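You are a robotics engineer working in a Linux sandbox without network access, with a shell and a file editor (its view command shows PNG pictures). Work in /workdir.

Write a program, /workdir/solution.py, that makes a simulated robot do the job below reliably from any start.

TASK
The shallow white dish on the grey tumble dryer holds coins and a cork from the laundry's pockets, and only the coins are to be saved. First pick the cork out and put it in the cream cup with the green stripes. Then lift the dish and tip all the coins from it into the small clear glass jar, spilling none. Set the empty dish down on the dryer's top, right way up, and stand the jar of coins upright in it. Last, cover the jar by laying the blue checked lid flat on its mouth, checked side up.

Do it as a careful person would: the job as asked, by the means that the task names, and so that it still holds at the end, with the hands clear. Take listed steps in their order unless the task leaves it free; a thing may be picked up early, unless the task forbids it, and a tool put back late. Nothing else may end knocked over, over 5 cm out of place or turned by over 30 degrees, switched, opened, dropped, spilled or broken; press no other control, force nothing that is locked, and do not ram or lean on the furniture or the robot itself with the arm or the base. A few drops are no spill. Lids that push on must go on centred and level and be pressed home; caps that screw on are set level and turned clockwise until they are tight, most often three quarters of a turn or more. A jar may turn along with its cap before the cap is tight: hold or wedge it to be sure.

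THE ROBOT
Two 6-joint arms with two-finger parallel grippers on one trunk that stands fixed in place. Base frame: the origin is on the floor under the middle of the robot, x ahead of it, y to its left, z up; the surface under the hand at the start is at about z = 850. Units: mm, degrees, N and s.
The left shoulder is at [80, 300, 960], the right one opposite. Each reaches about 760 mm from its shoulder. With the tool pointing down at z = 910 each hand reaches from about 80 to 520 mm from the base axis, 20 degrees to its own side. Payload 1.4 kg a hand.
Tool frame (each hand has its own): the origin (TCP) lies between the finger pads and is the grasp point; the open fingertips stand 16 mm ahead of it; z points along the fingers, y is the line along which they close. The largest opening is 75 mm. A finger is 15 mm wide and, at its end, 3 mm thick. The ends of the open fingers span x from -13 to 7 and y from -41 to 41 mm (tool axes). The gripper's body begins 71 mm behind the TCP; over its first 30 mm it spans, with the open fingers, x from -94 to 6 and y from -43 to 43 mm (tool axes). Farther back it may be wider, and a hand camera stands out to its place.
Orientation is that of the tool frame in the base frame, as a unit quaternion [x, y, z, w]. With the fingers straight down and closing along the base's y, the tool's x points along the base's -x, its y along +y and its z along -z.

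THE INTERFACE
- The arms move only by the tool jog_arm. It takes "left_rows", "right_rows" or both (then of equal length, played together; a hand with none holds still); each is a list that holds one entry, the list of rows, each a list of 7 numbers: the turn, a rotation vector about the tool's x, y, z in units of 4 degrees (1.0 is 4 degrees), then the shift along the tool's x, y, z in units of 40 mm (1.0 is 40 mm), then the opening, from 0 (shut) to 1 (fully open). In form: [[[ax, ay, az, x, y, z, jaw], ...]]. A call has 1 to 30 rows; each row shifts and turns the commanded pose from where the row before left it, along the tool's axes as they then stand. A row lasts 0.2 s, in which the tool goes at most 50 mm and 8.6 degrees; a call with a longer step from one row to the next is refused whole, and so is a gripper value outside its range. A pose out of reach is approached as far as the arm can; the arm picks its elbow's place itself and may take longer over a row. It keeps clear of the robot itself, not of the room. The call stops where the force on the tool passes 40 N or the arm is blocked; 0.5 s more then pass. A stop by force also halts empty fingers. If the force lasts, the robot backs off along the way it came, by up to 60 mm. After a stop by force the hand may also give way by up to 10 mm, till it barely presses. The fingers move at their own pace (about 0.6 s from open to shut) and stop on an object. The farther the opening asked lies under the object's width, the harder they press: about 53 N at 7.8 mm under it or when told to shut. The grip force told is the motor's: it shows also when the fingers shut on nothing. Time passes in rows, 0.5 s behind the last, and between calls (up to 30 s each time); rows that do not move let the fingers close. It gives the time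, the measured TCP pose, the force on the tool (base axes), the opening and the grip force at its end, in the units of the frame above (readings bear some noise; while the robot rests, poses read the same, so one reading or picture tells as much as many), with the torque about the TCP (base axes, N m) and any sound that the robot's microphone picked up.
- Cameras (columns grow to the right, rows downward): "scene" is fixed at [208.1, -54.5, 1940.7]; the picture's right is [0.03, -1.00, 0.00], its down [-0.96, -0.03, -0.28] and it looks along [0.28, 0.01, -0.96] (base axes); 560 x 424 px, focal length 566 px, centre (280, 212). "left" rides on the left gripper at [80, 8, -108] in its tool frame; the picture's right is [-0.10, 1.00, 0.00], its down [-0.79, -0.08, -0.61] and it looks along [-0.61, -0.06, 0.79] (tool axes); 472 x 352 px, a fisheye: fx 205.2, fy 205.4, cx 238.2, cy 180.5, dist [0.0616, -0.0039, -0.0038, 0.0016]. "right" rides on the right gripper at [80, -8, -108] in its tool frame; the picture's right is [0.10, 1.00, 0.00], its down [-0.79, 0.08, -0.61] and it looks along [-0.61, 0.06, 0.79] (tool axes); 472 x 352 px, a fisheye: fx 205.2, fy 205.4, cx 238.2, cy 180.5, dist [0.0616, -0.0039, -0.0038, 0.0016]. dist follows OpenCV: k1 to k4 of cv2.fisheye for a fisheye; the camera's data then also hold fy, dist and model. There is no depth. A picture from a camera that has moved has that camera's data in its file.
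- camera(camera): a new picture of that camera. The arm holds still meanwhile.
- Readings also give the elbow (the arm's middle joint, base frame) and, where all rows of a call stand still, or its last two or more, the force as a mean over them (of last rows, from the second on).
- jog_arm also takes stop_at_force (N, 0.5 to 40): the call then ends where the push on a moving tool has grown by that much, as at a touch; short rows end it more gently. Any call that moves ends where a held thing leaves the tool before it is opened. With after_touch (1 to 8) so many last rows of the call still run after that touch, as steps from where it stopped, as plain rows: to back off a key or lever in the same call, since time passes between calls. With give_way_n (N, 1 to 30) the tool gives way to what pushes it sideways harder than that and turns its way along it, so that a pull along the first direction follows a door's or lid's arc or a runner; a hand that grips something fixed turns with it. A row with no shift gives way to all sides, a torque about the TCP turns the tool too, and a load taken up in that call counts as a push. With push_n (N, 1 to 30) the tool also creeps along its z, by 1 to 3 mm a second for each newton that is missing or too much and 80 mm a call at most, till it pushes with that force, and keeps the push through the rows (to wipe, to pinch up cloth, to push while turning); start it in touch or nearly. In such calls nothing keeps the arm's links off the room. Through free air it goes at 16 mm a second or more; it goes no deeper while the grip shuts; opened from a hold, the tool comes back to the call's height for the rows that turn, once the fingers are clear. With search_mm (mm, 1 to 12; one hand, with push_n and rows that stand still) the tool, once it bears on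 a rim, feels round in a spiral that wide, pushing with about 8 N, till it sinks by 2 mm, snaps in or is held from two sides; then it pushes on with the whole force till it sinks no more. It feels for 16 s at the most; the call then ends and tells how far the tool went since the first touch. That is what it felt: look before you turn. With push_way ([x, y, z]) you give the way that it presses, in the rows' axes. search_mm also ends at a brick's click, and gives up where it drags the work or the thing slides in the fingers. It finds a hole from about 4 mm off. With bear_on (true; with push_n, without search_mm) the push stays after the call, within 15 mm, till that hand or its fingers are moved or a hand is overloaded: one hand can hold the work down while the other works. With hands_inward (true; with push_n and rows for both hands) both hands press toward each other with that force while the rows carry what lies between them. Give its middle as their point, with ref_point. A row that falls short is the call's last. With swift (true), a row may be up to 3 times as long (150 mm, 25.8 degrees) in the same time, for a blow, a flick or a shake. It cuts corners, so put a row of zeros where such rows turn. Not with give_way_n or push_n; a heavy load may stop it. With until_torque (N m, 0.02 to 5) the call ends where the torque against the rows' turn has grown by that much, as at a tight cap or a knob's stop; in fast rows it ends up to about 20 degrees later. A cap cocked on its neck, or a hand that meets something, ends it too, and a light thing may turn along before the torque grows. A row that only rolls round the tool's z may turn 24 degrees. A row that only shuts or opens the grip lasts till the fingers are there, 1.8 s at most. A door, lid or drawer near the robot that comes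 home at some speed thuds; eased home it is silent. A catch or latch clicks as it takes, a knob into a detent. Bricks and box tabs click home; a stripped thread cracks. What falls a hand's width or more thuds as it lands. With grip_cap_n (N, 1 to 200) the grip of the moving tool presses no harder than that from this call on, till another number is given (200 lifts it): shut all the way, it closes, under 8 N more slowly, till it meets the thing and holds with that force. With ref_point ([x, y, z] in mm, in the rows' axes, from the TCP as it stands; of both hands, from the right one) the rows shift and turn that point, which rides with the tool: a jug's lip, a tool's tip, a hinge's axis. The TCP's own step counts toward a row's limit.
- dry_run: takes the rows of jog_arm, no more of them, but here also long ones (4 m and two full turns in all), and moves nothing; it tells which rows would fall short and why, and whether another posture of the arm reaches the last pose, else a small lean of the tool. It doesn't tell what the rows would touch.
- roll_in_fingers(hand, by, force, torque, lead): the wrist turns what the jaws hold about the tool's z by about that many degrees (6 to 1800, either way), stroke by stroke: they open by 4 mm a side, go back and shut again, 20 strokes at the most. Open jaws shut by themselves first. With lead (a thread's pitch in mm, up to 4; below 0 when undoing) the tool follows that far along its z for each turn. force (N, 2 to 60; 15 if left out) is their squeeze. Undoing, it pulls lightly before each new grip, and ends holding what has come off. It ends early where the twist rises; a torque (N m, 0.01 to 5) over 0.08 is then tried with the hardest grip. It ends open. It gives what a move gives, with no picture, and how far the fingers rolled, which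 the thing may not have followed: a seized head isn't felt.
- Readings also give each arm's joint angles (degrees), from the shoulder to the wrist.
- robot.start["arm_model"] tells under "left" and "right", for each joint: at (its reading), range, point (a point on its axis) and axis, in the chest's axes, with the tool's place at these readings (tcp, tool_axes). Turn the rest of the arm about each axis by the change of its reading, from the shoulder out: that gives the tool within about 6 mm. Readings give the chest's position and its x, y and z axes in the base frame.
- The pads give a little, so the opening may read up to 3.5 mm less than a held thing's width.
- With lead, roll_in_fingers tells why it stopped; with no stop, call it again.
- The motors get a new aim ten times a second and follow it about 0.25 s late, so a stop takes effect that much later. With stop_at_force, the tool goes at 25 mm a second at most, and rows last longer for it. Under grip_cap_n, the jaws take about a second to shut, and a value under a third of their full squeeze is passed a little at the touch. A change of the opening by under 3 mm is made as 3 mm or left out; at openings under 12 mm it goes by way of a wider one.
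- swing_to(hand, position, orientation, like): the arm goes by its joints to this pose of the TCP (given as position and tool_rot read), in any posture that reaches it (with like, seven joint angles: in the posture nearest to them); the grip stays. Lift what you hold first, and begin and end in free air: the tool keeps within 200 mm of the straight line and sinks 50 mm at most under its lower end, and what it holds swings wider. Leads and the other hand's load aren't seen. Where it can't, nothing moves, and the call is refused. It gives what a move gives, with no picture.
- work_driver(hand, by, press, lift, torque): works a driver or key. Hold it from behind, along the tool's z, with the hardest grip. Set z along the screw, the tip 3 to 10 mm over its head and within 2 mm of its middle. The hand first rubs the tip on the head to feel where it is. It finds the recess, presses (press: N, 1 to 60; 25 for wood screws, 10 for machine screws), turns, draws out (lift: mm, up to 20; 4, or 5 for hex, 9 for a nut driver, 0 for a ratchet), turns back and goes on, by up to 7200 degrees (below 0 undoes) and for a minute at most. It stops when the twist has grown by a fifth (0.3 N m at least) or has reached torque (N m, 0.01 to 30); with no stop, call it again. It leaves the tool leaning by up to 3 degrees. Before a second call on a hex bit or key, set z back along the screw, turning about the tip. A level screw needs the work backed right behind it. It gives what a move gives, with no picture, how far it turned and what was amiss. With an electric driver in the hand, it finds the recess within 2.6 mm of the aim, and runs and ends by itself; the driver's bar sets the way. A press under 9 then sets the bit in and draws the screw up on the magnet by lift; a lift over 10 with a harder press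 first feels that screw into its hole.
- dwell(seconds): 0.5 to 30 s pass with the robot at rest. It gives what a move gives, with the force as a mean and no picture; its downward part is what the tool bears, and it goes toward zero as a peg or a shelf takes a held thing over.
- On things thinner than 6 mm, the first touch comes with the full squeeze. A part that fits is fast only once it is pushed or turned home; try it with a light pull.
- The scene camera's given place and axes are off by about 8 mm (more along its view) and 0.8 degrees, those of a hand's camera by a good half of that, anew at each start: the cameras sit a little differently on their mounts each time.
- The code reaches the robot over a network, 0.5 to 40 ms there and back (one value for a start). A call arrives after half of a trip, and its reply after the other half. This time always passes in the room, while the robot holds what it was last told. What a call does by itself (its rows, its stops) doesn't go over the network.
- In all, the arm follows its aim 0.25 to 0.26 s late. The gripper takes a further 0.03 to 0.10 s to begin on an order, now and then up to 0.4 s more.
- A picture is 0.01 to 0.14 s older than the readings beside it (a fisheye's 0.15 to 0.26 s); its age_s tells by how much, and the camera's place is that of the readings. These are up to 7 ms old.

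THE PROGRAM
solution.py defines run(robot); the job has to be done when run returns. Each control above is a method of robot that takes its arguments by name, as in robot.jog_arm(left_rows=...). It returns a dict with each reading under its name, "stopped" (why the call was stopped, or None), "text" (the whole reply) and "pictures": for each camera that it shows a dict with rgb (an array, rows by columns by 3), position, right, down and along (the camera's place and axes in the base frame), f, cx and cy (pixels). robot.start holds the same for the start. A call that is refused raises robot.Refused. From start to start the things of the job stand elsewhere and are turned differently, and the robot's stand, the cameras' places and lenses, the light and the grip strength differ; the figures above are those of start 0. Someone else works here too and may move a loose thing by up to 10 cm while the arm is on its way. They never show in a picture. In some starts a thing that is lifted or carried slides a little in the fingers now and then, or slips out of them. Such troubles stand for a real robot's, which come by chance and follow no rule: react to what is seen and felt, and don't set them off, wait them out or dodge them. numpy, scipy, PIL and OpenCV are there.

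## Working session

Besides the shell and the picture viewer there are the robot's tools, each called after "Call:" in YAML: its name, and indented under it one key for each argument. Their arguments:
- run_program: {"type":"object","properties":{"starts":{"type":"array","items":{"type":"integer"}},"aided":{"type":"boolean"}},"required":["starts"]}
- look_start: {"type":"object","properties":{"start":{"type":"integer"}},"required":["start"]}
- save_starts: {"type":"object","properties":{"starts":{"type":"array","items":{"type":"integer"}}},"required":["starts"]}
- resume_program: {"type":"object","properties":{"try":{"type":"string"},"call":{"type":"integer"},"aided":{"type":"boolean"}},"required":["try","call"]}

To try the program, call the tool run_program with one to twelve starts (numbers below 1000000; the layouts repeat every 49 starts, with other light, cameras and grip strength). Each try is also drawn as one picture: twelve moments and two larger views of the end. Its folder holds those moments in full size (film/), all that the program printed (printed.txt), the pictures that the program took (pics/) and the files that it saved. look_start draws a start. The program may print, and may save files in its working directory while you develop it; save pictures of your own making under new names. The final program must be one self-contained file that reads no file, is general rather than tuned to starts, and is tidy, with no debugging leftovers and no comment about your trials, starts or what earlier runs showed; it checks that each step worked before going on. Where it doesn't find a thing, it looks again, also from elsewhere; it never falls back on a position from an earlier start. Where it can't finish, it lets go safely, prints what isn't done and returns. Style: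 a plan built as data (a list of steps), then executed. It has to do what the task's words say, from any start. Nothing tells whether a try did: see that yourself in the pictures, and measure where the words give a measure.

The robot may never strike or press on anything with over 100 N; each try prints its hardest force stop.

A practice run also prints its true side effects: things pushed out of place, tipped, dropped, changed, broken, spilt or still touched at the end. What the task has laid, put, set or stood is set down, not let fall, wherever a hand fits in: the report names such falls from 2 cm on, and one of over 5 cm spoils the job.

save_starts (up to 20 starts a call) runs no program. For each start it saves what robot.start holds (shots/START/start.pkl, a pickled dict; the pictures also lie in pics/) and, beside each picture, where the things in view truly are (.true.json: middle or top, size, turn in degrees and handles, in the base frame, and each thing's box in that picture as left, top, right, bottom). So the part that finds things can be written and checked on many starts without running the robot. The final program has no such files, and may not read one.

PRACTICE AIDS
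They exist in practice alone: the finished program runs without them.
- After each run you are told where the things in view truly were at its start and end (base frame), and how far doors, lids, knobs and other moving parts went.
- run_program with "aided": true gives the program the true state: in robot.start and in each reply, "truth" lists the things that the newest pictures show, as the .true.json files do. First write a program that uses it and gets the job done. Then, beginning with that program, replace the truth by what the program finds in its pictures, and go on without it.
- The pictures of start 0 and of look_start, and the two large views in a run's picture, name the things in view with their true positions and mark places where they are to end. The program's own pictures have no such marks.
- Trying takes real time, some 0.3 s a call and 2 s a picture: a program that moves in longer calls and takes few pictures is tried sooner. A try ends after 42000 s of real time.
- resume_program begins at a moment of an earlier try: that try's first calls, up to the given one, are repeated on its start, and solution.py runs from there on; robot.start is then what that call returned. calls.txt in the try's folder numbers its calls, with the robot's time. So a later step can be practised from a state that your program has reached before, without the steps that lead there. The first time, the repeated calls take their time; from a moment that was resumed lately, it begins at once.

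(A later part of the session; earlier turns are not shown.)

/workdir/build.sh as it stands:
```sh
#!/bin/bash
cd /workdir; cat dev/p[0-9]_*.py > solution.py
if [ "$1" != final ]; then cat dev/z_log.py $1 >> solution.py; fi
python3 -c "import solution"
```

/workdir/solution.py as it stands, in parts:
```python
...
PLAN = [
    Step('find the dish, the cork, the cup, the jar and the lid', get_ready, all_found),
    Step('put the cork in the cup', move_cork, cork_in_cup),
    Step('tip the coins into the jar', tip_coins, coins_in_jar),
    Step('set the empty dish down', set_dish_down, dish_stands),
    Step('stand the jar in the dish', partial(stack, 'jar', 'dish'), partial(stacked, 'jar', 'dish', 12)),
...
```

```bash
cd /workdir && cat dev/p6_*.py dev/p7_*.py
```

```text
# ---------------------------------------------------------------- arms

# Degrees by which friction keeps each moving joint behind its aim.
FRICTION_LAG = np.array([0.15, 0.72, 0.36, 0.2, 0.25, 0.2])
LEAST_BEND = 12.5           # a straighter elbow sways and misreads forces
SPARE = 3.0                 # degrees kept from a joint's end in planning
HELD_WIDTH = {'cork': (13, 27), 'dish': (4, 16), 'jar': (42, 58), 'lid': (52, 69)}


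class Setback(Exception):
    """Something did not go as meant; the step has to look again and start over."""


class Arm:
    """Kinematics of one arm: a swivel, three parallel hinges, a sideways wrist and a roll."""

    def __init__(self, model, chest):
        points = np.array(model['point']) + chest
        reading, axes = np.delete(model['at'], 2), np.array(model['tool_axes'])
        self.limits = np.delete(model['range'], 2, axis=0)
        self.base, self.shoulder_z = points[0] * (1, 1, 0), points[1, 2]
        self.shoulder_out = np.linalg.norm((points[1] - points[0])[:2])
        upper, fore = points[3] - points[1], points[4] - points[3]
        wrist = points[6] + axes[2] * ((points[5] - points[6]) @ axes[2])
        self.upper, self.fore, self.neck = map(np.linalg.norm, (upper, fore, wrist - points[4]))
        self.wrist = axes @ (wrist - model['tcp'] - chest)
        self.straight = reading[2] - np.degrees(np.arccos(unit(upper) @ unit(fore)))
        self.stretch = (self.upper + self.fore) * math.cos(math.radians(LEAST_BEND / 2))

    def bearing(self, point):
        return heading(point - self.base)

    def solve(self, tool):
        """Joint angles for a tool pose (elbow up, stretched toward it if it is too far), and the reach left."""
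        x, y, z = apply(tool, self.wrist) - self.base
        swivel = math.atan2(y, x)
        cos, sin = math.cos(swivel), math.sin(swivel)
        ahead, aside = tool[0, :3] * cos + tool[1, :3] * sin, tool[1, :3] * cos - tool[0, :3] * sin
        pitch = math.atan2(-tool[2, 2], ahead[2])
        out = math.hypot(x, y) - self.shoulder_out - self.neck * math.cos(pitch)
        up = z - self.shoulder_z + self.neck * math.sin(pitch)
        span = min(math.hypot(out, up), self.stretch)
        bend = math.acos(max(-1.0, (span ** 2 - self.upper ** 2 - self.fore ** 2) / (2 * self.upper * self.fore)))
        rise = math.atan2(up, out) + math.atan2(self.fore * math.sin(bend), self.upper + self.fore * math.cos(bend))
        angles = (swivel, -rise, bend, pitch + rise - bend, math.asin(aside[2]), math.atan2(aside[0], aside[1]))
        return np.degrees(angles) + (0, 90, self.straight, -self.straight, 90, 0), self.stretch - math.hypot(out, up)

    def joints(self, tool):
        return self.solve(tool)[0]

    def skeleton(self, joints):
        """The places of the shoulder, elbow, nod joint and wrist, and the tool's axes."""
        swivel, sink, bend, nod, aside, roll = joints - (0, 90, self.straight, -self.straight, 90, 0)
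        plane, places = turn([0, 0, swivel]), [np.array([self.shoulder_out, 0, self.shoulder_z])]
        for length, pitch in zip((self.upper, self.fore, self.neck), np.cumsum((sink, bend, nod))):
            places.append(places[-1] + length * turn([0, pitch, 0])[:, 0])
        axes = plane @ turn([0, 90 + sink + bend + nod, 0]) @ turn([-aside, 0, 0]) @ turn([0, 0, roll])
        return apply(pose(plane, self.base), places), axes

    def tool(self, joints):
        places, axes = self.skeleton(joints)
        return pose(axes, places[-1] - axes @ self.wrist)

    def nearest(self, tool):
        """This pose, or one as near to it as the joints allow."""
        return self.tool(np.clip(self.joints(tool), *self.limits.T))

    def blocks(self, tool):
        """Convex blocks that enclose the links and the camera's stalk."""
        cube = np.array(list(itertools.product((-1, 1), repeat=3)))
        places = [*self.skeleton(self.joints(tool))[0], apply(tool, (-44, 0, -120))]
        links = [(a, b, 36) for a, b in zip(places, places[1:])]
        links.append((*apply(tool, [(0, 0, -116), (88, 0, -116)]), 14))
        return [np.vstack([a + size * cube, b + size * cube]) for a, b, size in links]

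    def ease(self, tool):
        """The least leeway, counted like degrees, to a joint's end, to full stretch and to the other arm."""
        joints, reach_left = self.solve(tool)
        apart = math.hypot(tool[0, 3] - self.base[0], tool[1, 3] + self.base[1])
        return min((joints - self.limits[:, 0]).min(), (self.limits[:, 1] - joints).min(),
                   SPARE + reach_left / (4 if reach_left > 0 else 1), (apart - 215) / 5)


class Hand:
    """One gripper. Its methods take true poses and allow for how the readings and the motors are off."""

    def __init__(self, name, robot, world):
        self.name, self.robot, self.world = name, robot, world
        self.arm = Arm(robot.start['arm_model'][name], robot.start['chest position'])
        self.read = self.told = self.last_seen = self.reading(robot.start)
        self.jaw, self.load, self.ways = OPEN, None, np.zeros(6)
        world.put(name, self.read, HAND_SPREAD)

    def reading(self, reply):
        return pose(Rotation.from_quat(reply[self.name + '_tool_rot']).as_matrix(), reply[self.name + '_position'])

    @property
    def tool(self):
        return self.world[self.name]

    @property
    def width(self):
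        return self.world.opening[self.name]

    def grips(self, name):
        return HELD_WIDTH[name][0] < self.width < HELD_WIDTH[name][1]

    def as_read(self, tool):
        """What the readings will be when the hand is truly at this pose."""
        return pose(tool[:3, :3] @ self.tool[:3, :3].T @ self.read[:3, :3],
                    tool[:3, 3] + self.read[:3, 3] - self.tool[:3, 3])

    def as_true(self, read):
        return pose(read[:3, :3] @ self.read[:3, :3].T @ self.tool[:3, :3],
                    read[:3, 3] + self.tool[:3, 3] - self.read[:3, 3])

    def ease(self, tool):
        return self.arm.ease(self.as_read(tool))

    def sweep(self, first, last, pace):
        """Poses from one to another as the joints go evenly."""
        ends = [self.arm.joints(self.as_read(end)) for end in (first, last)]
        for count in itertools.count(len(between(first, last, pace, pace / 5))):
            path = [self.as_true(self.arm.tool(joints)) for joints in np.linspace(*ends, count + 1)]
            if all(np.all(np.array(gap(a, b)) < (1.3 * pace, pace / 4)) for a, b in zip(path, path[1:])):
                return path[1:]

    def play(self, aims, **options):
        """Send the motors through these aims, one row each."""
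        for first in range(0, len(aims), 30):
            rows, before = [], self.told
            for target in aims[first:first + 30]:
                step = inverse(self.told) @ target
                rows.append([*map(float, turn_vector(step[:3, :3]) / 4), *map(float, step[:3, 3] / 40),
                             float(self.jaw / OPEN)])
                self.told = pose(Rotation.from_matrix(target[:3, :3]).as_matrix(), target[:3, 3])
            try:
                reply = self.robot.jog_arm(**{self.name + '_rows': [rows]}, **options)
            except self.robot.Refused as refusal:
                self.told = before
                raise Setback(str(refusal)) from refusal
            read = self.reading(reply)
            true = self.as_true(read)
            self.world.local[self.name] = pose(Rotation.from_matrix(true[:3, :3]).as_matrix(), true[:3, 3])
            self.read, self.world.opening[self.name] = read, reply[self.name + '_grip_width']
            if self.load and not self.jaw and not self.grips(self.load):
                self.told = read
                raise Setback(f'the {self.load} slipped out of the fingers')
            if reply['stopped'] or 'out of reach' in reply['text'] or gap(read, self.told)[0] > 50:
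                self.told = read
                raise Setback(reply['stopped'] or f'the {self.name} arm fell short')

    def leading(self, joints):
        """The aim that brings the joints here against friction, given the ways they last went."""
        return self.arm.tool(joints + FRICTION_LAG * self.ways)

    def follow(self, path, sag=1.0):
        """Go through true poses; sag is how much of the arm's present sag is expected at the end."""
        joints, aims = self.arm.joints(self.read), [self.told]
        shift = self.told[:3, 3] - self.leading(joints)[:3, 3]
        spin = turn_vector(self.told[:3, :3] @ self.leading(joints)[:3, :3].T)
        for tool, share in zip(path, np.linspace(1, sag, len(path) + 1)[1:]):
            before, joints = joints, self.arm.joints(self.as_read(tool))
            self.ways = np.clip(self.ways + (joints - before) / 0.25, -1, 1)
            elbow_pace = 2 + gap(self.arm.tool(before), self.arm.tool(joints))[0] / 5
            for step in np.linspace(before, joints, 2 + int(abs(joints[2] - before[2]) / elbow_pace))[1:]:
                lead = self.leading(step)
                lead = self.arm.nearest(pose(turn(spin * share) @ lead[:3, :3], lead[:3, 3] + shift * share))
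                aims += between(aims[-1], lead, 48, 8.4)
        self.play(aims[1:])
        self.rest()

    def rest(self):
        """Hold still until the arm has stopped swaying."""
        for _ in range(4):
            before = self.read
            self.play([self.told])
            if gap(before, self.read)[0] < 1.5:
                return

    def move(self, goal, pace=8.0, sag=1.0):
        self.follow(between(self.tool, goal, pace, pace / 3), sag)

    def error(self, goal):
        """How far the hand is from a pose, in mm; height, which the joints hold worst, counts less."""
        miss = goal[:3, 3] - self.tool[:3, 3]
        return max(np.linalg.norm(miss[:2]), abs(miss[2]) / 1.7, gap(self.tool, goal)[1])

    def settle(self, goal, within=1.5, rounds=3):
        """Move to a near pose and work off what the soft joints leave over."""
        for gain in (1.0, 0.8, 0.6, 0.6)[:rounds]:
            if self.error(goal) > within:
                spin = turn_vector(goal[:3, :3] @ self.tool[:3, :3].T)
                shift = goal[:3, 3] - self.tool[:3, 3]
                self.move(pose(turn(gain * spin) @ self.tool[:3, :3], self.tool[:3, 3] + gain * shift), 6)

    def open(self, width):
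        self.jaw = min(width, OPEN)
        self.play([self.told] * 4)

    def shut(self, force):
        self.jaw = 0.0
        self.play([self.told] * 7, grip_cap_n=force)


# ---------------------------------------------------------------- choosing poses

WALL_SLOPE = 43.0           # of the dish
FULL_TILT = 122.0           # a coin may catch at the foot of the dish's wall until well past the vertical
TILTS = (52, 59, 66, 74, 82, 88, 93, 98, 104, 110, 116, FULL_TILT, 126, 130, 133, 136, 139, 143, 147)
SEAT = 24.0                 # how far from the dish's axis a coin lies when it has slid to the wall
PITCHES = (75, 68, 61, 55, 50, 45, 41, 38, 35, 32, 29, 26, 23)
OPENING = {'cork': 48.0, 'dish': 25.0, 'jar': OPEN, 'lid': OPEN}
GRIP_FORCE = {'cork': 25, 'dish': 200, 'jar': 30, 'lid': 20}

# A hand and the pose its tool takes, counted from the foot of the thing.
Grip = namedtuple('Grip', 'hand tool')
# The lip's bearing in the dish's frame, the heading in which the coins run out, how far that heading
# swings round the jar until the dish is vertical, and the side of the hand (1 is left) that the lip is on.
Pour = namedtuple('Pour', 'lip heading swing side')
# A thing to be stood elsewhere on the way, the grip for it and the place.
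Halt = namedtuple('Halt', 'name grip spot')


@lru_cache(maxsize=None)
def hand_points(opening):
    """Points all over the gripper, the wrist and the camera, in the tool frame."""
    pairs = [pair for block in gripper_blocks(opening) if len(block) == 8
             for pair in ((block[i], block[i | bit]) for i in range(8) for bit in (1, 2, 4) if not i & bit)]
    pairs.append((np.array([0, 0, -116]), np.array([88, 0, -116])))
    lines = [np.linspace(a, b, 2 + int(np.linalg.norm(b - a) / 10)) for a, b in pairs]
    wrist = [circle(36, z, 12) + (-44, 0, 0) for z in (-120, -150, -180, -205)]
    camera = [(88 + x, y, -116 + z) for x, z in ((13, 0), (-13, 0), (0, 13), (0, -13)) for y in (-18, 0, 18)]
    return np.unique(np.vstack([*lines, *wrist, camera]).round(1), axis=0)


@lru_cache(maxsize=None)
def thing_points(name):
    heights = np.linspace(0, HEIGHT[name], 5)
    return np.vstack([circle(np.interp(z, *PROFILE[name].T[::-1]), z, 20) for z in heights])


def clearance(points, things, handle=True):
    """Least distance from points to some things; the cup's handle may point any way."""
    least = np.inf
    for name, frame in things.items():
        local = apply(inverse(frame), points)
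        z = local[:, 2]
        beside = np.hypot(local[:, 0], local[:, 1]) - np.interp(z, *PROFILE[name].T[::-1])
        above = z - HEIGHT[name] - (2.5 if name == 'cup' else 1.0)
        if name == 'dish' or (name == 'cup' and not handle):
            distance = np.hypot(0.85 * (beside + 2), np.maximum(above + 2, 0)) - 2
            distance = np.where(beside < 0, np.minimum(distance, z - FLOOR + 3), distance)
        else:
            beside = beside - (25 if name == 'cup' else 0)
            distance = np.where((beside > 0) & (above > 0), np.hypot(beside, above), np.maximum(beside, above))
        least = min(least, distance.min())
    return least


def without(things, *names):
    return {name: frame for name, frame in things.items() if name not in names}


def headroom(tool, opening):
    """Height over the top of all of the hand but its fingertips."""
    points = hand_points(opening)
    return apply(tool, points[points[:, 2] < -20])[:, 2].min() - TOP


def lifted(hand, tool, by):
    """A pose so much higher: straight above, or where the arm cannot, swung up from the shoulder."""
    straight, read = shifted(tool, by * UP), hand.as_read(tool)
    if hand.ease(straight) >= min(SPARE + 1.5, hand.ease(tool)):
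        return straight
    joints = hand.arm.joints(read)
    swing = np.degrees(by / (np.linalg.norm((tool[:3, 3] - hand.arm.base)[:2]) - hand.arm.shoulder_out))
    return hand.as_true(hand.arm.tool(joints - (0, swing, 0, 0, 0, 0)) @ inverse(hand.arm.tool(joints)) @ read)


def unease(ease):
    return np.interp(ease, (SPARE, SPARE + 1.5, 9), (35, 15, 0))


def awkwardness(hand, tool, opening, things):
    """A cost that grows as a pose comes near the arm's limits, the top or other things."""
    ease = hand.ease(tool)
    if ease < SPARE:
        return np.inf
    room = min(clearance(apply(tool, hand_points(opening)), things), 2 * headroom(tool, opening))
    return np.inf if room < 3 else unease(ease) + max(0, 16 - room) * 1.5


def lip_point(bearing):
    """The inner edge of the dish's rim, in the dish's frame."""
    return 52.7 * level(bearing) + 24 * UP


def grips(name, frame, bearing):
    """Tool poses, counted from its foot, for taking a thing that lies at this bearing, each with a cost."""
    if name == 'dish':
        for swerve, roll in itertools.product((0, -20, 20, -40, 40), (90, -90)):
            axes = aim(bearing + swerve, WALL_SLOPE, roll)
            yield abs(swerve) / 10, pose(axes, lip_point(bearing + swerve + 180) - axes @ (-2, 0, -2))
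    elif lean(frame) > 45:
        for pitch, way in itertools.product((90, 80, 70, 60, 50, 42), (1, -1)):
            axes = aim(heading(way * frame[:3, 2]), pitch)
            yield abs(pitch - 65) / 10, pose(axes, frame[:3, 2] * (HEIGHT[name] / 2 - 6 * way) - axes @ (2, 0, 9))
    else:
        for pitch, swerve in itertools.product(PITCHES, (0, -20, 20, -40, 40, -65, 65)):
            axes, cost = aim(bearing + swerve, pitch), abs(pitch - 66) / 5 + abs(swerve) / 8
            if name == 'cork':
                yield cost, pose(axes, 29 * UP - axes @ (-1, 0, 7))
            elif name == 'jar':
                yield cost, pose(axes, 44 * UP - axes @ (-3, 0, 1))
            else:
                for short, dearer in ((0, 0), (4, 6), (8, 12), (12, 30), (16, 55)):
                    corner = 1.5 * UP - (short + max(0, pitch - 45) / 8) * level(bearing + swerve)
                    yield cost + dearer, pose(axes, corner - axes @ (7, 0, 16))


def workable_grips(hands, name, things):
    """The grips that are in reach and clear of the other things, cheapest first."""
    foot, others = things[name][:3, 3], without(things, name)
    found = [(cost + awkwardness(hand, shifted(tool, foot), OPENING[name], others), Grip(hand, tool))
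             for hand in hands for cost, tool in grips(name, things[name], hand.arm.bearing(foot))]
    return sorted((item for item in found if item[0] < np.inf), key=lambda item: item[0])


def cheapest(options):
    """The (cost, choice) with the least cost; the choice is None if nothing is possible."""
    cost, choice = min(options, key=lambda item: item[0], default=(np.inf, None))
    return cost, choice if cost < np.inf else None


def upright(held, yaw, foot):
    """The tool pose, heading this way, that has a held thing stand upright with its foot here."""
    ahead = held[2, :3] if abs(held[2, 2]) < 0.85 else held[2, :3] - held[0, :3]
    return pose(turn([0, 0, yaw - heading(ahead)]), foot) @ inverse(held)


def set_down_heading(hand, name, held, foot, things):
    """The cost and heading of the best way to stand a held thing with its foot here."""
    bearing = hand.arm.bearing(foot)
    return cheapest((abs(swerve) / 8 + awkwardness(hand, upright(held, bearing + swerve, foot), OPENING[name],
                                                   things), bearing + swerve)
                    for swerve in (0, -20, 20, -40, 40))


def transfer(hands, name, things, foot, onto=()):
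    """The cost and grip of the best way to bring a thing upright to this foot."""
    best = np.inf, None
    for cost, grip in workable_grips(hands, name, things):
        if cost < best[0]:
            held = inverse(grip.tool) @ pose(things[name][:3, :3])
            cost += set_down_heading(grip.hand, name, held, foot, without(things, name, *onto))[0]
            best = cheapest([best, (cost, grip)])
    return best


def into_cup(hand, held, things, bound=np.inf):
    """The cost and tool pose, counted from the cup's foot, that bring a held cork lowest into the cup."""
    cup, others = {'cup': things['cup']}, without(things, 'cup', 'cork')
    foot = things['cup'][:3, 3]
    bearing, cork = hand.arm.bearing(foot), apply(held, thing_points('cork'))
    best = bound, None
    for (swerve, roll), pitch, short in itertools.product(
            ((0, 0), (-30, 0), (30, 0), (0, -35), (0, 35), (0, -60), (0, 60), (0, -85), (0, 85)),
            (*PITCHES, 20, 17, 14, 10, 5), (0, 8, 14, 19, 23, 27)):
        axes = aim(bearing + swerve, pitch, roll)
        lowest = foot - short * level(bearing) - axes @ cork.mean(0) + (FLOOR + 20) * UP
        cost = abs(swerve) / 8 + abs(roll) / 6 + short ** 2 / 45 + lean(pose(axes) @ held) / 10
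        if cost > best[0]:
            continue
        for rise in range(int(max(0, 7 - headroom(pose(axes, lowest), 36))), 70, 3):
            tool = pose(axes, lowest + rise * UP)
            ease = hand.ease(tool)
            total = cost + np.interp(rise, (0, 15, 34, 70), (0, 5, 20, 110)) + unease(ease)
            if total > best[0] or ease < SPARE:
                break
            points = apply(tool, hand_points(36))
            room = min(clearance(points, cup, False), headroom(tool, 36), clearance(apply(tool, cork), cup, False) + 3)
            if room > 5 and clearance(points, others) > 7:
                best = cheapest([best, (total + 2.5 * max(0, 12 - room), shifted(tool, -foot))])
    return best


def pouring(pour, tilt, jar, offset=(0, 0, 0)):
    """The dish's pose at this tilt, with its lip just over the near half of the jar's mouth.

    The offset counts along the way in which the coins run out, to the left of it, and up. Beyond the
    full tilt the dish also spins about a coin that is still caught, which lets the wrist go further.
    """
    spin = pour.side * 1.2 * max(0, tilt - FULL_TILT)
    way = turn([0, 0, pour.heading + pour.side * pour.swing * min(tilt, 90) / 90 + 0.7 * spin])
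    lip = (np.interp(tilt, (110, 150), (-9, -17)), -SEAT * math.sin(math.radians(spin)),
           HEIGHT['jar'] + np.interp(tilt, (0, 43, 65, 90), (34, 14, 10, 9)))
    axes = way @ turn([0, tilt, 0]) @ turn([0, 0, spin - pour.lip])
    return pose(axes, jar + way @ np.add(lip, offset) - axes @ lip_point(pour.lip - spin))


def best_pour(hand, held, things, coins):
    """The cost and choice of the best way to tip a held dish over the jar, toward the coins if it can."""
    jar, others = things['jar'][:3, 3], without(things, 'jar', 'dish')
    ahead, into_tool = heading(held[2, :3]), inverse(held)
    side = np.sign(np.cross(held[2, :3], held[0, :3])[2])
    best = np.inf, None
    for aside, swing, swerve in itertools.product((52, 60, 45, 68, 37), (15, 0, 30, 45), (15, 30, 0, 45, -15, 60)):
        pour = Pour(ahead + side * aside, hand.arm.bearing(jar) + side * (swerve + aside), swing, side)
        slide = np.linalg.norm(coins - SEAT * level(pour.lip))
        cost, worst = abs(swerve) / 15 + swing / 12 + slide / 1.5, 0.0
        for tilt in (FULL_TILT, 0, 70, 95, 45, 20):
            dish = pouring(pour, tilt, jar)
            worst = max(worst, awkwardness(hand, dish @ into_tool, 6, others))
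            if cost + worst >= best[0] or clearance(apply(dish, thing_points('dish')), others) < 6:
                break
        else:
            beyond = [awkwardness(hand, pouring(pour, tilt, jar) @ into_tool, 6, others) for tilt in TILTS[-6:]]
            best = cheapest([best, (cost + worst + 3 * np.isinf(np.cumsum(beyond)).sum(), pour)])
    return best


def free_spots(top, things, radius):
    """Places on the top with room for a thing of this radius, each with a cost for being cramped."""
    inset = radius + 30
    for x, y in itertools.product(*(np.arange(low + inset, high - inset, 25.0) for low, high in zip(*top))):
        spot = np.array([x, y, TOP])
        room = clearance(spot[None] + 22 * UP, things) - radius
        inside = any(np.linalg.norm((frame[:3, 3] - spot)[:2]) < RADIUS[name] for name, frame in things.items())
        if room > 30 and not inside:
            yield max(0, 70 - room) / 4, spot


def plan_cork(hands, things):
    """The cost and grip of the best way to bring the cork straight into the cup."""
    best = np.inf, None
    for hand in hands:
        for cost, grip in workable_grips([hand], 'cork', things)[:8]:
            if cost < best[0]:
                held = inverse(grip.tool) @ pose(things['cork'][:3, :3])
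                effort, tool = into_cup(hand, held, things, best[0] - cost)
                best = best if tool is None else (cost + effort, grip)
    return best


def plan_pour(hands, things, coins):
    """The cost and grip of the best way to lift the dish and tip it over the jar."""
    return cheapest((cost + best_pour(grip.hand, inverse(grip.tool), things, coins)[0], grip)
                    for cost, grip in workable_grips(hands, 'dish', things))


def riders(things, name):
    """The things that rest in or on this one."""
    return [thing for thing, base in RESTS if base == name and thing in things
            and gap(things[thing], shifted(things[name], RESTS[thing, base] * UP))[0] < RADIUS[name]]


def plan_halt(hands, top, name, things, onward):
    """The cost and choice of first standing a thing where the hands can better go on with it."""
    moved = [name, *riders(things, name)]
    spots = sorted(free_spots(top, without(things, *moved), RADIUS[name]),
                   key=lambda item: item[0] + np.linalg.norm(item[1][:2] - (450, 0)) / 15)
    best = np.inf, None
    for tried, (cost, spot) in enumerate(spots[:60:3]):
        if best[1] and tried > 3:
            break
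        effort, grip = transfer(hands, name, things, spot, moved)
        if cost + effort < best[0]:
            after = {each: pose(at=things[each][:3, 3] + spot - things[name][:3, 3]) for each in moved}
            best = cheapest([best, (cost + effort + onward({**things, **after})[0], Halt(name, grip, spot))])
    return best
```

```bash
cd /workdir && cat dev/p8_*.py
```

```text
# ---------------------------------------------------------------- looking and moving about

LID_DEPTH = 2.5             # the lid's blue ends short of its edge, so it looks this much further off than it is


def camera_pose(picture):
    axes = np.array([picture['right'], picture['down'], picture['along']]).T
    return pose(Rotation.from_matrix(axes).as_matrix(), picture['position'])


def camera_mount(hand):
    """Where a hand's camera is meant to sit in its tool frame."""
    side = 1 if hand == 'left' else -1
    return camera_pose({'right': (-0.0975 * side, 0.9952, 0), 'down': (-0.7873, -0.077 * side, -0.6117),
                        'along': (-0.6087, -0.0597 * side, 0.7911), 'position': (80, 8 * side, -108.4)})


class Robot:
    """Both hands and all cameras: looks, finds things, and picks them up and puts them down."""

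    def __init__(self, robot):
        self.robot, self.world = robot, World()
        self.hands = [Hand(name, robot, self.world) for name in HANDS]
        self.top = None
        self.wanted = ['cup', 'dish', 'lid', 'jar', 'cork']
        self.missing, self.handled, self.last_place, self.alarms = set(self.wanted), set(), {}, Counter()
        self.world.put('scene', camera_pose(robot.start['pictures']['scene']), spread(0.6, (6, 6, 12)))
        for hand in self.hands:
            self.world.put(hand.name + ' eye', camera_mount(hand.name), spread(0.35, (3, 3.5, 5)), hand.name)

    @property
    def things(self):
        """The poses of all known things that no hand holds."""
        return {name: self.world[name] for name in PROFILE if name in self.world and not self.world.parent[name]}

    def holder(self, name):
        return next((hand for hand in self.hands if hand.load == name), None)

    def lose(self, name):
        if name in self.world:
            self.last_place[name] = self.world.at(name)
        self.world.forget(name)
        self.missing.add(name)

    def view(self, camera):
        """A fresh picture in which the robot's own parts are marked."""
        view = View(camera if camera == 'scene' else camera + ' eye',
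                    self.robot.camera(camera=camera)['pictures'][camera])
        if camera == 'scene':
            view.blank_room()
        into = inverse(self.world[view.frame])
        for hand in self.hands:
            blocks = [apply(into @ hand.tool, block) for block in gripper_blocks(hand.width)]
            if hand.name != camera:
                blocks += [apply(into, block) for block in hand.arm.blocks(hand.read)]
            for block in blocks:
                if hand.name == camera or block[:, 2].min() > 10:
                    view.blank(block)
        return view

    def grow_doubts(self):
        """Allow for all that may have changed since the last look."""
        for hand in self.hands:
            distance, angle = gap(hand.last_seen, hand.read)
            hand.last_seen = hand.read
            if distance + angle > 0.3:
                self.world.loosen(hand.name, spread(min(1.5, 0.3 + distance / 250 + angle / 70),
                                                    min(4.0, 0.8 + distance / 50 + angle / 30)))
                if hand.load:
                    self.world.loosen(hand.load, sliding(self.world.local[hand.load]))
        for name, frame in self.things.items():
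            touched = any(clearance(apply(hand.tool, hand_points(round(hand.width, -1))), {name: frame}, False) < 8
                          for hand in self.hands)
            self.world.loosen(name, standing(3 if touched else 0.4) if lean(frame) < 5 else resting(frame, 3))

    def look(self, *cameras, sought=()):
        """Correct the world by new pictures; returns the views and the things seen in them.

        Where a hand's camera misses its load or a sought thing, the load or the hand may be further off.
        """
        self.grow_doubts()
        world, views = self.world, [self.view(camera) for camera in cameras]
        fit, seen = world.matched(views)
        for hand, view in itertools.product(self.hands, views):
            if view.frame != hand.name + ' eye':
                continue
            if hand.load and fit.borne_out(seen, hand.load, view) < 0.7:
                slid = world.with_slide(view, hand.load, fit.borne_out(seen, hand.load, view))
                if slid:
                    world, (fit, seen) = slid, slid.matched(views)
            if not all(fit.borne_out(seen, name, view) for name in sought):
                looser = world.copy()
                looser.loosen(hand.name, spread(1.5, 5))
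                looser, seen_looser = looser.matched(views)
                if all(looser.borne_out(seen_looser, name, view) for name in sought):
                    fit, seen = looser, seen_looser
        self.world.adopt(fit)
        return views, seen

    def watch(self, hand, *names, scene=False):
        """Look, and stop if one of these things is gone, unless that has twice proved a false alarm."""
        views, seen = self.look(hand.name, *['scene'] * scene, sought=names)
        for name in names:
            if not self.world.borne_out(seen, name) and not scene:
                seen = seen + self.look('scene')[1]
            if not self.world.borne_out(seen, name) and self.alarms[name] < 2:
                self.alarms[name] += 1
                self.missing.add(name)
                raise Setback(f'the {name} is not where it was')
        return views

    def find(self, view, name):
        """Search a whole picture for a thing; tells whether it was found."""
        if self.top is None and name == 'jar' and self.things:
            self.top = find_top(self.world, view)
        region = np.array([(250, -600), (950, 600)])
        if self.top is not None:
            region = np.array([self.top[0] - (0, 60), (self.top[0, 0] + TOP_DEPTH, self.top[1, 1] + 60)])
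        best = np.inf, None
        for seat in seats(name, name in self.handled):
            trial = self.world.copy()
            trial.forget(name)
            merit = search(trial, view, name, candidates(trial, view, name, seat, region))
            if merit and 1 - merit < best[0] - 0.05:
                best = 1 - merit, trial
            if best[0] < 0.25:
                break
        if best[1]:
            if name in self.world and gap(self.world[name], best[1][name])[0] > 8:
                self.alarms[name] = 0
            self.world.adopt(best[1])
        return bool(best[1])

    def take_stock(self, camera):
        """Check on all things in one picture, and search it for those that are not where they were."""
        (view,), seen = self.look(camera)
        for name in self.wanted:
            if self.holder(name) or self.world.borne_out(seen, name):
                self.missing.discard(name)
            elif name == 'cork' and self.holder('dish'):
                continue
            elif name in self.missing or (camera == 'scene' and self.world.expected(view, name)[3] > 0.6):
                self.missing.add(name)
                if self.find(view, name):
                    self.missing.discard(name)
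        return view

    def viewpoints(self, needed):
        """Cameras to look through in turn; the arms move between them to open up new views."""
        yield 'scene'
        yield from (hand.name for hand in self.hands if not self.parked(hand))
        self.clear_hands()
        yield 'scene'
        places = {**self.last_place, **{name: frame[:3, 3] for name, frame in self.things.items()}}
        places.setdefault('cork', places.get('dish'))
        middle = 0.0 if self.top is None else self.top[:, 1].mean()
        likely = [places[name] for name in needed if name in self.missing and places.get(name) is not None]
        for place in likely + [np.array([x, middle + y, TOP]) for x in (780, 480) for y in (-130, 130)]:
            hand = min(self.hands, key=lambda each: np.linalg.norm(place - each.arm.base))
            out = np.clip(np.linalg.norm((place - hand.arm.base)[:2]) - 120, 340, 540)
            self.travel(hand, self.aloft(hand, hand.arm.bearing(place), out, 52))
            yield hand.name
            self.park(hand)

    def survey(self, *needed):
        for camera in self.viewpoints(needed):
            self.take_stock(camera)
            lost = [name for name in needed if name in self.missing]
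            if not lost:
                return
        raise Setback(f'the {lost[0]} was not found')

    def bulk(self, hand, tool):
        """Points all over a hand and its load at this pose."""
        points = hand_points(round(hand.width, -1))
        if hand.load:
            points = np.vstack([points, apply(self.world.local[hand.load], thing_points(hand.load))])
        return apply(tool, points)

    def room(self, hand, tool):
        """How far a hand and its load would be from the top and all other things."""
        points = self.bulk(hand, tool)
        return min(clearance(points, self.things), points[:, 2].min() - TOP)

    def clear_of_things(self, hand, tool):
        """The lowest pose above this one from which the hand can travel."""
        poses = [lifted(hand, tool, by) for by in range(0, 130, 10)]
        return next((each for each in poses if self.room(hand, each) >= 20), poses[-1])

    def confirm_free(self, hand, tool, *besides, ease=-1.0):
        """Stop if, by what is known now, a pose is out of reach or another thing is in its way."""
        if hand.ease(tool) < ease or clearance(self.bulk(hand, tool), without(self.things, *besides), False) < 0:
            raise Setback(f'the place chosen for the {hand.name} hand does not do any more')

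    def travel(self, hand, goal):
        """Go up, across and down to a pose, no higher than it takes to keep clear."""
        ends = [self.clear_of_things(hand, end) for end in (hand.tool, goal)]
        for height in min(end[2, 3] for end in ends) + np.arange(0, 260, 20):
            first, last = (lifted(hand, end, max(0, height - end[2, 3])) for end in ends)
            across = hand.sweep(first, last, 18 if hand.load else 30)
            if min(self.room(hand, tool) for tool in across) > 16:
                path = between(hand.tool, first, 12, 4) + across + between(last, goal, 12, 4)
                return hand.follow(path, sag=hand.load in ('dish', 'jar'))
        raise Setback(f'there is no free way for the {hand.name} hand')

    @staticmethod
    def aloft(hand, bearing=None, out=330, pitch=65):
        """A pose high over the top, so far out along a bearing; without one, off to the hand's own side."""
        yaw = 40 * np.sign(hand.arm.base[1]) if bearing is None else bearing
        return hand.as_true(pose(aim(yaw, pitch), hand.arm.base + out * level(yaw) + (TOP + 150) * UP))

    def parked(self, hand):
        return gap(hand.tool, self.aloft(hand))[0] < 30

    def park(self, hand):
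        if not self.parked(hand):
            self.travel(hand, self.aloft(hand))

    def clear_hands(self):
        for hand in self.hands:
            if hand.load:
                self.set_aside(hand)
            self.park(hand)

    def home_in(self, hand, goal, *names, within=1.5, scene=False):
        """Look and correct until the hand is at goal(), which follows what is seen."""
        for _ in range(3):
            hand.settle(goal(), within)
            self.watch(hand, *names, scene=scene)
            if hand.error(goal()) < 2 * within:
                return hand.settle(goal(), within, 2)
        if hand.error(goal()) > 3 * within:
            raise Setback(f'the {hand.name} hand does not get to its place')

    def pick_up(self, name, grip):
        hand, world = grip.hand, self.world

        def goal(up=0, back=0):
            return lifted(hand, shifted(grip.tool, world.at(name) - back * grip.tool[:3, 2]), up)

        self.handled.add(name)
        self.park(next(other for other in self.hands if other is not hand))
        far, near = {'dish': ((30, 35), (0, 28)), 'jar': ((70, 0), (45, 0))}.get(name, ((60, 0), (22, 0)))
        hand.jaw, planned_ease = max(38, OPENING[name]), hand.ease(goal())
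        self.travel(hand, goal(*far))
        self.watch(hand, name)
        self.take_stock('scene')
        self.confirm_free(hand, goal(), name, ease=min(planned_ease - 2.5, SPARE))
        self.home_in(hand, lambda: goal(*near), name, within=2.0)
        if name == 'dish':
            hand.move(goal(0, 11), 5)
            hand.open(OPENING[name])
        self.home_in(hand, goal, *[name] * (name != 'jar'))
        hand.shut(GRIP_FORCE[name])
        if not hand.grips(name):
            self.missing.add(name)
            raise Setback(f'the fingers missed the {name}')
        for rider in riders(self.things, name):
            self.lose(rider)
        world.put(name, inverse(hand.tool) @ world[name], spread(5, 3) if name == 'dish' else spread(2, 1.5), hand.name)
        hand.load = name
        hand.move(lifted(hand, hand.tool, 35 if name == 'dish' else 25), 5)
        self.look(hand.name)
        return hand

    def put_down(self, hand, goal, *targets, hover=25):
        """Carry the load to goal(), which follows what is seen, let go and draw back."""
        name, world = hand.load, self.world
        self.travel(hand, self.clear_of_things(hand, lifted(hand, goal(), hover + 10)))
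        self.watch(hand, *targets[:1], scene=True)
        self.take_stock('scene')
        self.confirm_free(hand, goal(), *targets)
        self.home_in(hand, lambda: lifted(hand, goal(), hover), *targets[:1], within=2.0)
        hand.move(lifted(hand, goal(), 7), 4)
        self.look(hand.name)
        for _ in range(3):
            if hand.tool[2, 3] > goal()[2, 3] + 2:
                hand.move(lifted(hand, goal(), -1), 3)
        foot = (*world.at(name)[:2], (goal() @ world.local[name])[2, 3])
        hand.open(hand.width + (12 if name in ('dish', 'cork') else OPEN))
        hand.load = None
        world.put(name, pose(at=foot), standing(3))
        for target in targets:
            world.loosen(target, standing(2))
        if name == 'dish':
            hand.move(shifted(hand.tool, -30 * hand.tool[:3, 2]), 5, sag=0)
        hand.move(lifted(hand, hand.tool, 55), 8, sag=0)
        return self.look(hand.name)

    def stand(self, hand, foot, *targets):
        """Stand the load upright with its foot at foot(), which follows what is seen."""
        name = hand.load
        yaw = set_down_heading(hand, name, self.world.local[name], foot(), without(self.things, *targets))[1]
        if yaw is None:
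            self.set_aside(hand)
            raise Setback(f'the {name} has to be taken anew')
        beyond = LID_DEPTH * (name == 'lid') * level(yaw)
        self.put_down(hand, lambda: upright(self.world.local[name], yaw, foot() + beyond), *targets)

    def set_aside(self, hand, drawback=None):
        """Stand the load on a free spot of the top, near by unless drawback(spot) speaks against it."""
        name, things, best = hand.load, self.things, (np.inf, None)
        astray = [things[other][:3, 3] for other in self.missing if other in things]
        spots = [(cost + np.linalg.norm(spot - self.world.at(name)) / 40
                  + 50 * any(np.linalg.norm(spot - at) < 160 + RADIUS[name] for at in astray), spot)
                 for cost, spot in free_spots(self.top, things, RADIUS[name])]
        for cost, spot in sorted(spots, key=lambda item: item[0]):
            if cost < best[0]:
                effort, yaw = set_down_heading(hand, name, self.world.local[name], spot, things)
                if cost + effort < best[0]:
                    best = cheapest([best, (cost + effort + (drawback(spot) if drawback else 0), (spot, yaw))])
        if best[1] is None:
            raise Setback(f'there is no free spot for the {name}')
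        spot, yaw = best[1]
        self.put_down(hand, lambda: upright(self.world.local[name], yaw, spot))

    def recover(self):
        """After a setback: feel what the hands still hold, and bring them out into free air."""
        for hand in self.hands:
            if self.parked(hand):
                continue
            load, hand.load = hand.load, None
            hand.play([hand.told] * 5)
            if load and hand.grips(load):
                hand.load = load
            elif load:
                self.lose(load)
            if not hand.load:
                hand.open(hand.width + 12)
                if self.room(hand, hand.tool) < 15 and abs(hand.tool[2, 1]) > 0.5:
                    hand.move(shifted(hand.tool, -28 * hand.tool[:3, 2]), 5, sag=0)
            hand.move(self.clear_of_things(hand, hand.tool if hand.load else lifted(hand, hand.tool, 50)), 6)
```

```bash
cd /workdir && cat dev/p9_*.py dev/z_log.py
```

```text
# ---------------------------------------------------------------- the steps and their checks

HALT_COST = {'cork': 25, 'jar': 25, 'lid': 25, 'dish': 45}


def get_ready(bot):
    """Raise the hands, learn from the fingers how their cameras sit, and find all things."""
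    for hand in bot.hands:
        if not bot.parked(hand):
            hand.move(lifted(hand, hand.tool, max(0, TOP + 120 - hand.tool[2, 3])), 25)
            hand.move(bot.aloft(hand, 0, 330), 20)
            bot.world.adopt(bot.world.fitted([(bot.view(hand.name), hand.name)])[0])
            bot.park(hand)
    bot.survey(*bot.wanted)


def all_found(bot):
    return not bot.missing


def take(bot, name, plan, *movable):
    """Pick a thing up by the grip that plan(things) gives; if none is good, first shift a movable thing."""
    if bot.holder(name):
        return bot.holder(name)
    cost, grip = plan(bot.things)
    best = cost, None
    for other in movable:
        if best[0] > HALT_COST[other] + 35:
            detour, halt = plan_halt(bot.hands, bot.top, other, bot.things, plan)
            best = cheapest([best, (detour + HALT_COST[other], halt)])
    halt = best[1]
    if halt:
        bot.stand(bot.pick_up(halt.name, halt.grip), lambda: halt.spot)
        bot.survey(halt.name, name)
        grip = plan(bot.things)[1]
    if grip is None:
        raise Setback(f'no hand can bring the {name} to its place')
    return bot.pick_up(name, grip)


def move_cork(bot):
    world = bot.world
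    if 'cork' not in world and cork_in_cup(bot):
        return
    bot.survey('cork', 'cup')
    hand = take(bot, 'cork', partial(plan_cork, bot.hands), 'cork', 'dish')

    def lowest():
        tool = into_cup(hand, world.local['cork'], bot.things)[1]
        if tool is None:
            bot.set_aside(hand)
            raise Setback('the cork has to be taken anew')
        return lambda: shifted(tool, world.at('cup'))

    bot.travel(hand, bot.clear_of_things(hand, lowest()()))
    bot.watch(hand, 'cup')
    bot.put_down(hand, lowest(), 'cup', hover=30)


def cork_in_cup(bot):
    """The cork shows in the cup or, since the cup's wall may hide it, left the hand there and is nowhere else."""
    def over_cup(place):
        return np.linalg.norm((place - bot.world.at('cup'))[:2]) < RADIUS['cup']

    bot.lose('cork')
    bot.clear_hands()
    view = bot.look('scene')[0][0]
    if warm_share(bot.world, view, 'cup') < 0.04:
        if not over_cup(bot.world.at('cork') if bot.find(view, 'cork') else bot.last_place['cork']):
            return False
    bot.world.forget('cork')
    bot.wanted = [name for name in bot.wanted if name != 'cork']
    return True


def coins_in(bot, views):
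    return [coin for view in views for coin in find_coins(bot.world, view) or []]


def heap(coins):
    """The middle of the coins on the dish's floor."""
    return np.mean(coins, axis=0) * (1, 1, 0) if coins else np.zeros(3)


def tip_coins(bot):
    world = bot.world
    bot.survey('dish', 'jar')
    coins = world['dish'][:3, :3] @ heap(coins_in(bot, [bot.view('scene')]))
    hand = take(bot, 'dish', lambda things: plan_pour(bot.hands, things, coins), 'jar')
    coins = heap(coins_in(bot, bot.look(hand.name, 'scene')[0]))
    pour = best_pour(hand, world.local['dish'], bot.things, coins)[1]
    if pour is None:
        bot.set_aside(hand)
        raise Setback('the dish has to be taken anew')
    lanes = [-COIN_RADIUS, COIN_RADIUS]

    def tipped(tilt, up=0.0, back=0.0):
        aside = np.clip(min(lanes) + max(lanes), -7, 7)
        return pouring(pour, tilt, world.at('jar'), (-back, -aside, up)) @ inverse(world.local['dish'])

    def look_at_coins(tilt):
        seen = coins_in(bot, bot.watch(hand, *['jar'] * (tilt < 85), scene=True))
        if tilt < 85:
            lanes.extend(coin @ level(pour.lip + 90) for coin in seen if coin @ level(pour.lip) > 5)
        return seen

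    bot.travel(hand, tipped(0, 5, 45))
    bot.watch(hand, 'jar', scene=True)
    bot.take_stock('scene')
    for tilt in (20, 45, 70, 95, FULL_TILT - 5):
        bot.confirm_free(hand, tipped(tilt), 'jar')
    try:
        hand.follow([tipped(tilt, 8, 38 - tilt) for tilt in np.linspace(0, 38, 30)])
        look_at_coins(38)
        bot.home_in(hand, lambda: tipped(44), 'jar', within=2.0, scene=True)
        for tilt in TILTS:
            if hand.ease(tipped(tilt)) < 0.5 or headroom(tipped(tilt), 10) < 4:
                break
            hand.move(tipped(tilt), 2)
            hand.settle(tipped(tilt), 2.5, 2)
            if not look_at_coins(tilt) and tilt >= FULL_TILT:
                break
    finally:
        if hand.grips('dish'):
            reached = lean(world['dish'])
            hand.follow([tipped(tilt, min(15, reached - tilt), (reached - tilt) / 3)
                         for tilt in np.linspace(reached, 0, 30)])


def coins_in_jar(bot):
    """The dish shows empty, and the jar shows coins."""
    views = bot.look(bot.holder('dish').name, 'scene')[0]
    return not coins_in(bot, views) and any(warm_share(bot.world, view, 'jar') > 0.03 for view in views)


def set_dish_down(bot):
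    def drawback(spot):
        things = {**bot.things, 'dish': pose(at=spot)}
        return (min(100, transfer(bot.hands, 'jar', things, spot + FLOOR * UP)[0])
                + min(100, transfer(bot.hands, 'lid', without(things, 'jar'), spot + HEIGHT['jar'] * UP)[0]))

    bot.take_stock('scene')
    if bot.holder('dish'):
        bot.set_aside(bot.holder('dish'), drawback)


def dish_stands(bot):
    bot.survey('dish')
    return not bot.holder('dish')


def stack(name, onto, bot):
    def foot():
        return bot.world.at(onto) + RESTS[name, onto] * UP

    bot.survey(name, onto)
    hand = take(bot, name, lambda things: transfer(bot.hands, name, things, foot(), [onto]), name)
    bot.stand(hand, foot, onto)


def stacked(name, onto, within, bot):
    """With the hands out of the way, one thing shows level and centred on the other."""
    bot.clear_hands()
    bot.survey(name)
    offset = bot.world.at(name) - bot.world.at(onto)
    return np.linalg.norm(offset[:2]) < within and abs(offset[2] - RESTS[name, onto]) < 5


# ---------------------------------------------------------------- the plan

Step = namedtuple('Step', 'words act check')
ATTEMPTS = 6

PLAN = [
    Step('find the dish, the cork, the cup, the jar and the lid', get_ready, all_found),
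    Step('put the cork in the cup', move_cork, cork_in_cup),
    Step('tip the coins into the jar', tip_coins, coins_in_jar),
    Step('set the empty dish down', set_dish_down, dish_stands),
    Step('stand the jar in the dish', partial(stack, 'jar', 'dish'), partial(stacked, 'jar', 'dish', 12)),
    Step('lay the lid on the jar', partial(stack, 'lid', 'jar'), partial(stacked, 'lid', 'jar', 7)),
]


def carry_out(bot, step):
    """Try a step until its check holds; tells whether it came to."""
    bot.alarms.clear()
    for attempt in range(ATTEMPTS):
        try:
            if attempt:
                bot.recover()
            step.act(bot)
            if step.check(bot):
                return True
            print(f'The check failed: {step.words}.')
        except Setback as setback:
            print(f'Setback: {setback}.')
    return False


def let_go(bot):
    for act in (bot.recover, bot.clear_hands):
        try:
            act()
        except Setback as setback:
            print(f'Setback while letting go: {setback}.')


def run(robot):
    bot = Robot(robot)
    for index, step in enumerate(PLAN):
        if not carry_out(bot, step):
            let_go(bot)
            print('Not done: ' + '; '.join(rest.words for rest in PLAN[index:]) + '.')
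            return
    print('All steps are done.')


# ---- development logging
import pickle as _pk, sys as _sys, traceback as _tb
_LOG = []
_S = {'n': 0, 'truth': None, 't': 0, 'pics': []}
_NAMES = {'trinket dish': 'dish', 'yoghurt jar': 'jar', 'spare jam lid': 'lid', 'cork': 'cork', 'rinsed cider cup': 'cup'}
def _where():
    return '>'.join(f.name for f in _tb.extract_stack() if f.filename == _where.__code__.co_filename and f.name[0] not in '_<' and f.name not in ('run', 'watch', 'play', 'follow', 'execute', 'call', 'carry_out'))
class _Proxy:
    def __init__(s, r): s._r = r; s.start = r.start; s.Refused = r.Refused
    def __getattr__(s, k):
        def call(**kw):
            _S['n'] += 1
            r = getattr(s._r, k)(**kw)
            _S['truth'] = r.get('truth')
            if k == 'camera': _S['pics'].append(r['pictures'][kw['camera']])
            else:
                _S['t'] = r.get('time_s'); h = 'left' if 'left_rows' in kw else 'right'
                extra = [l for l in r['text'].split('\n') if not l.startswith(('left_', 'right_', 'chest', 'time', 'stops so far')) and 'joints allow' not in l]
                _LOG.append(dict(kind='jog', n=_S['n'], where=_where(), hand=h, rows=kw.get(h + '_rows'), reply={a: b for a, b in r.items() if a != 'text'}))
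                if extra: print(('#' if extra[0].startswith('heard') and len(extra) == 1 and 'tip_coins>' in _where() and 'take' not in _where() else '') + f"  !! #{_S['n']} {_where()}", extra)
            return r
        return call
_look = Robot.look
def _look2(self, *cams, **kw):
    _S['pics'] = []
    before = self.world.copy(); last_seen = [h.last_seen for h in self.hands]
    views, seen = _look(self, *cams, **kw)
    w = self.world
    _LOG.append(dict(kind='look', n=_S['n'], where=_where(), cams=cams, pics=list(_S['pics']), truth=_S['truth'], before=before.__dict__, after=w.copy().__dict__,
                     read=[h.read for h in self.hands], last_seen=last_seen, loads=[h.load for h in self.hands], top=self.top, extra=dict(wanted=list(self.wanted), missing=set(self.missing)), ways=[h.ways for h in self.hands], seen=[(views.index(s.view), s.name, w.support(s)) for s in seen]))
    o = f"#{_S['n']} {_S['t']}s {_where()} " + ' '.join(f"{s.view.frame[0]}:{s.name}{w.support(s):.2f}" for s in seen)
    for h in self.hands:
        if h.name in cams: o += f" | dp {(h.tool[:3,3]-h.read[:3,3]).round(1)} dr {turn_vector(h.read[:3,:3].T@h.tool[:3,:3]).round(1)} w {h.width}"
    for t in _S['truth'] or []:
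        n = _NAMES.get(t['name'])
        if n in w and n != 'cup': o += f" {n}{np.int32(np.round(apply(w[n], (0, 0, HEIGHT[n] / 2)) - t['centre']))}" + (f"t{lean(w[n]):.0f}/{t['tilt']}" if w.parent[n] else '')
    print(o)
    return views, seen
Robot.look = _look2
_init = Setback.__init__
def _init2(self, *a):
    _init(self, *a); print(f"  !! setback #{_S['n']} {_where()}:", a)
Setback.__init__ = _init2
_run = run
def run(robot):
    robot = _Proxy(robot)
    try: _run(robot)
    except Exception: print('!! CRASH', _tb.format_exc()[-700:])
    finally:
        _pk.dump((dict(robot.start), _LOG), open('log.pkl', 'wb'))
_lines = []
_print = print
def print(*a):
    s = ' '.join(map(str, a))
    open('trace.txt', 'a').write(s + '\n')
    if not s.startswith('#'): _print(s[:400] if 'CRASH' not in s else s)
```

```bash
cd /workdir && cat > dev/p0_head.py <<'EOF'
"""Put the cork in the cup, tip the coins into the jar, stand the jar in the dish and lay the lid on it.

The things are found by fitting their outlines to the pictures. One estimate holds their poses together
with those of the hands and cameras, so every look also corrects for how far the soft arms are off.
PLAN lists the steps; each is carried out, checked by sight, and tried again after a setback.
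"""
EOF
./build.sh final && head -20 solution.py && awk 'length > 120 {print FILENAME": "FNR": "length}' solution.py; cat dev/edit.py; ls runs | tail -3
```

```text
"""Put the cork in the cup, tip the coins into the jar, stand the jar in the dish and lay the lid on it.

The things are found by fitting their outlines to the pictures. One estimate holds their poses together
with those of the hands and cameras, so every look also corrects for how far the soft arms are off.
PLAN lists the steps; each is carried out, checked by sight, and tried again after a setback.
"""
import itertools
import math
from collections import Counter, namedtuple
from functools import lru_cache, partial

import cv2
import numpy as np
from scipy import ndimage
from scipy.spatial.transform import Rotation

TOP = 850.0
TOP_DEPTH = 550.0
HANDS = ('left', 'right')
OPEN = 75.0
solution.py: 156: 121
def sub(f,a,b):
    import glob
    f=glob.glob(f'/workdir/dev/{f}_*.py')[0]
    s=open(f).read();assert s.count(a)==1,(s.count(a),a);open(f,'w').write(s.replace(a,b))
def between_sub(f,a,z,b):
    import glob
    f=glob.glob(f'/workdir/dev/{f}_*.py')[0]
    s=open(f).read();i=s.index(a);j=s.index(z,i+1) if z else len(s);open(f,'w').write(s[:i]+b+s[j:])
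026_start75
026_start76
026_start78
```

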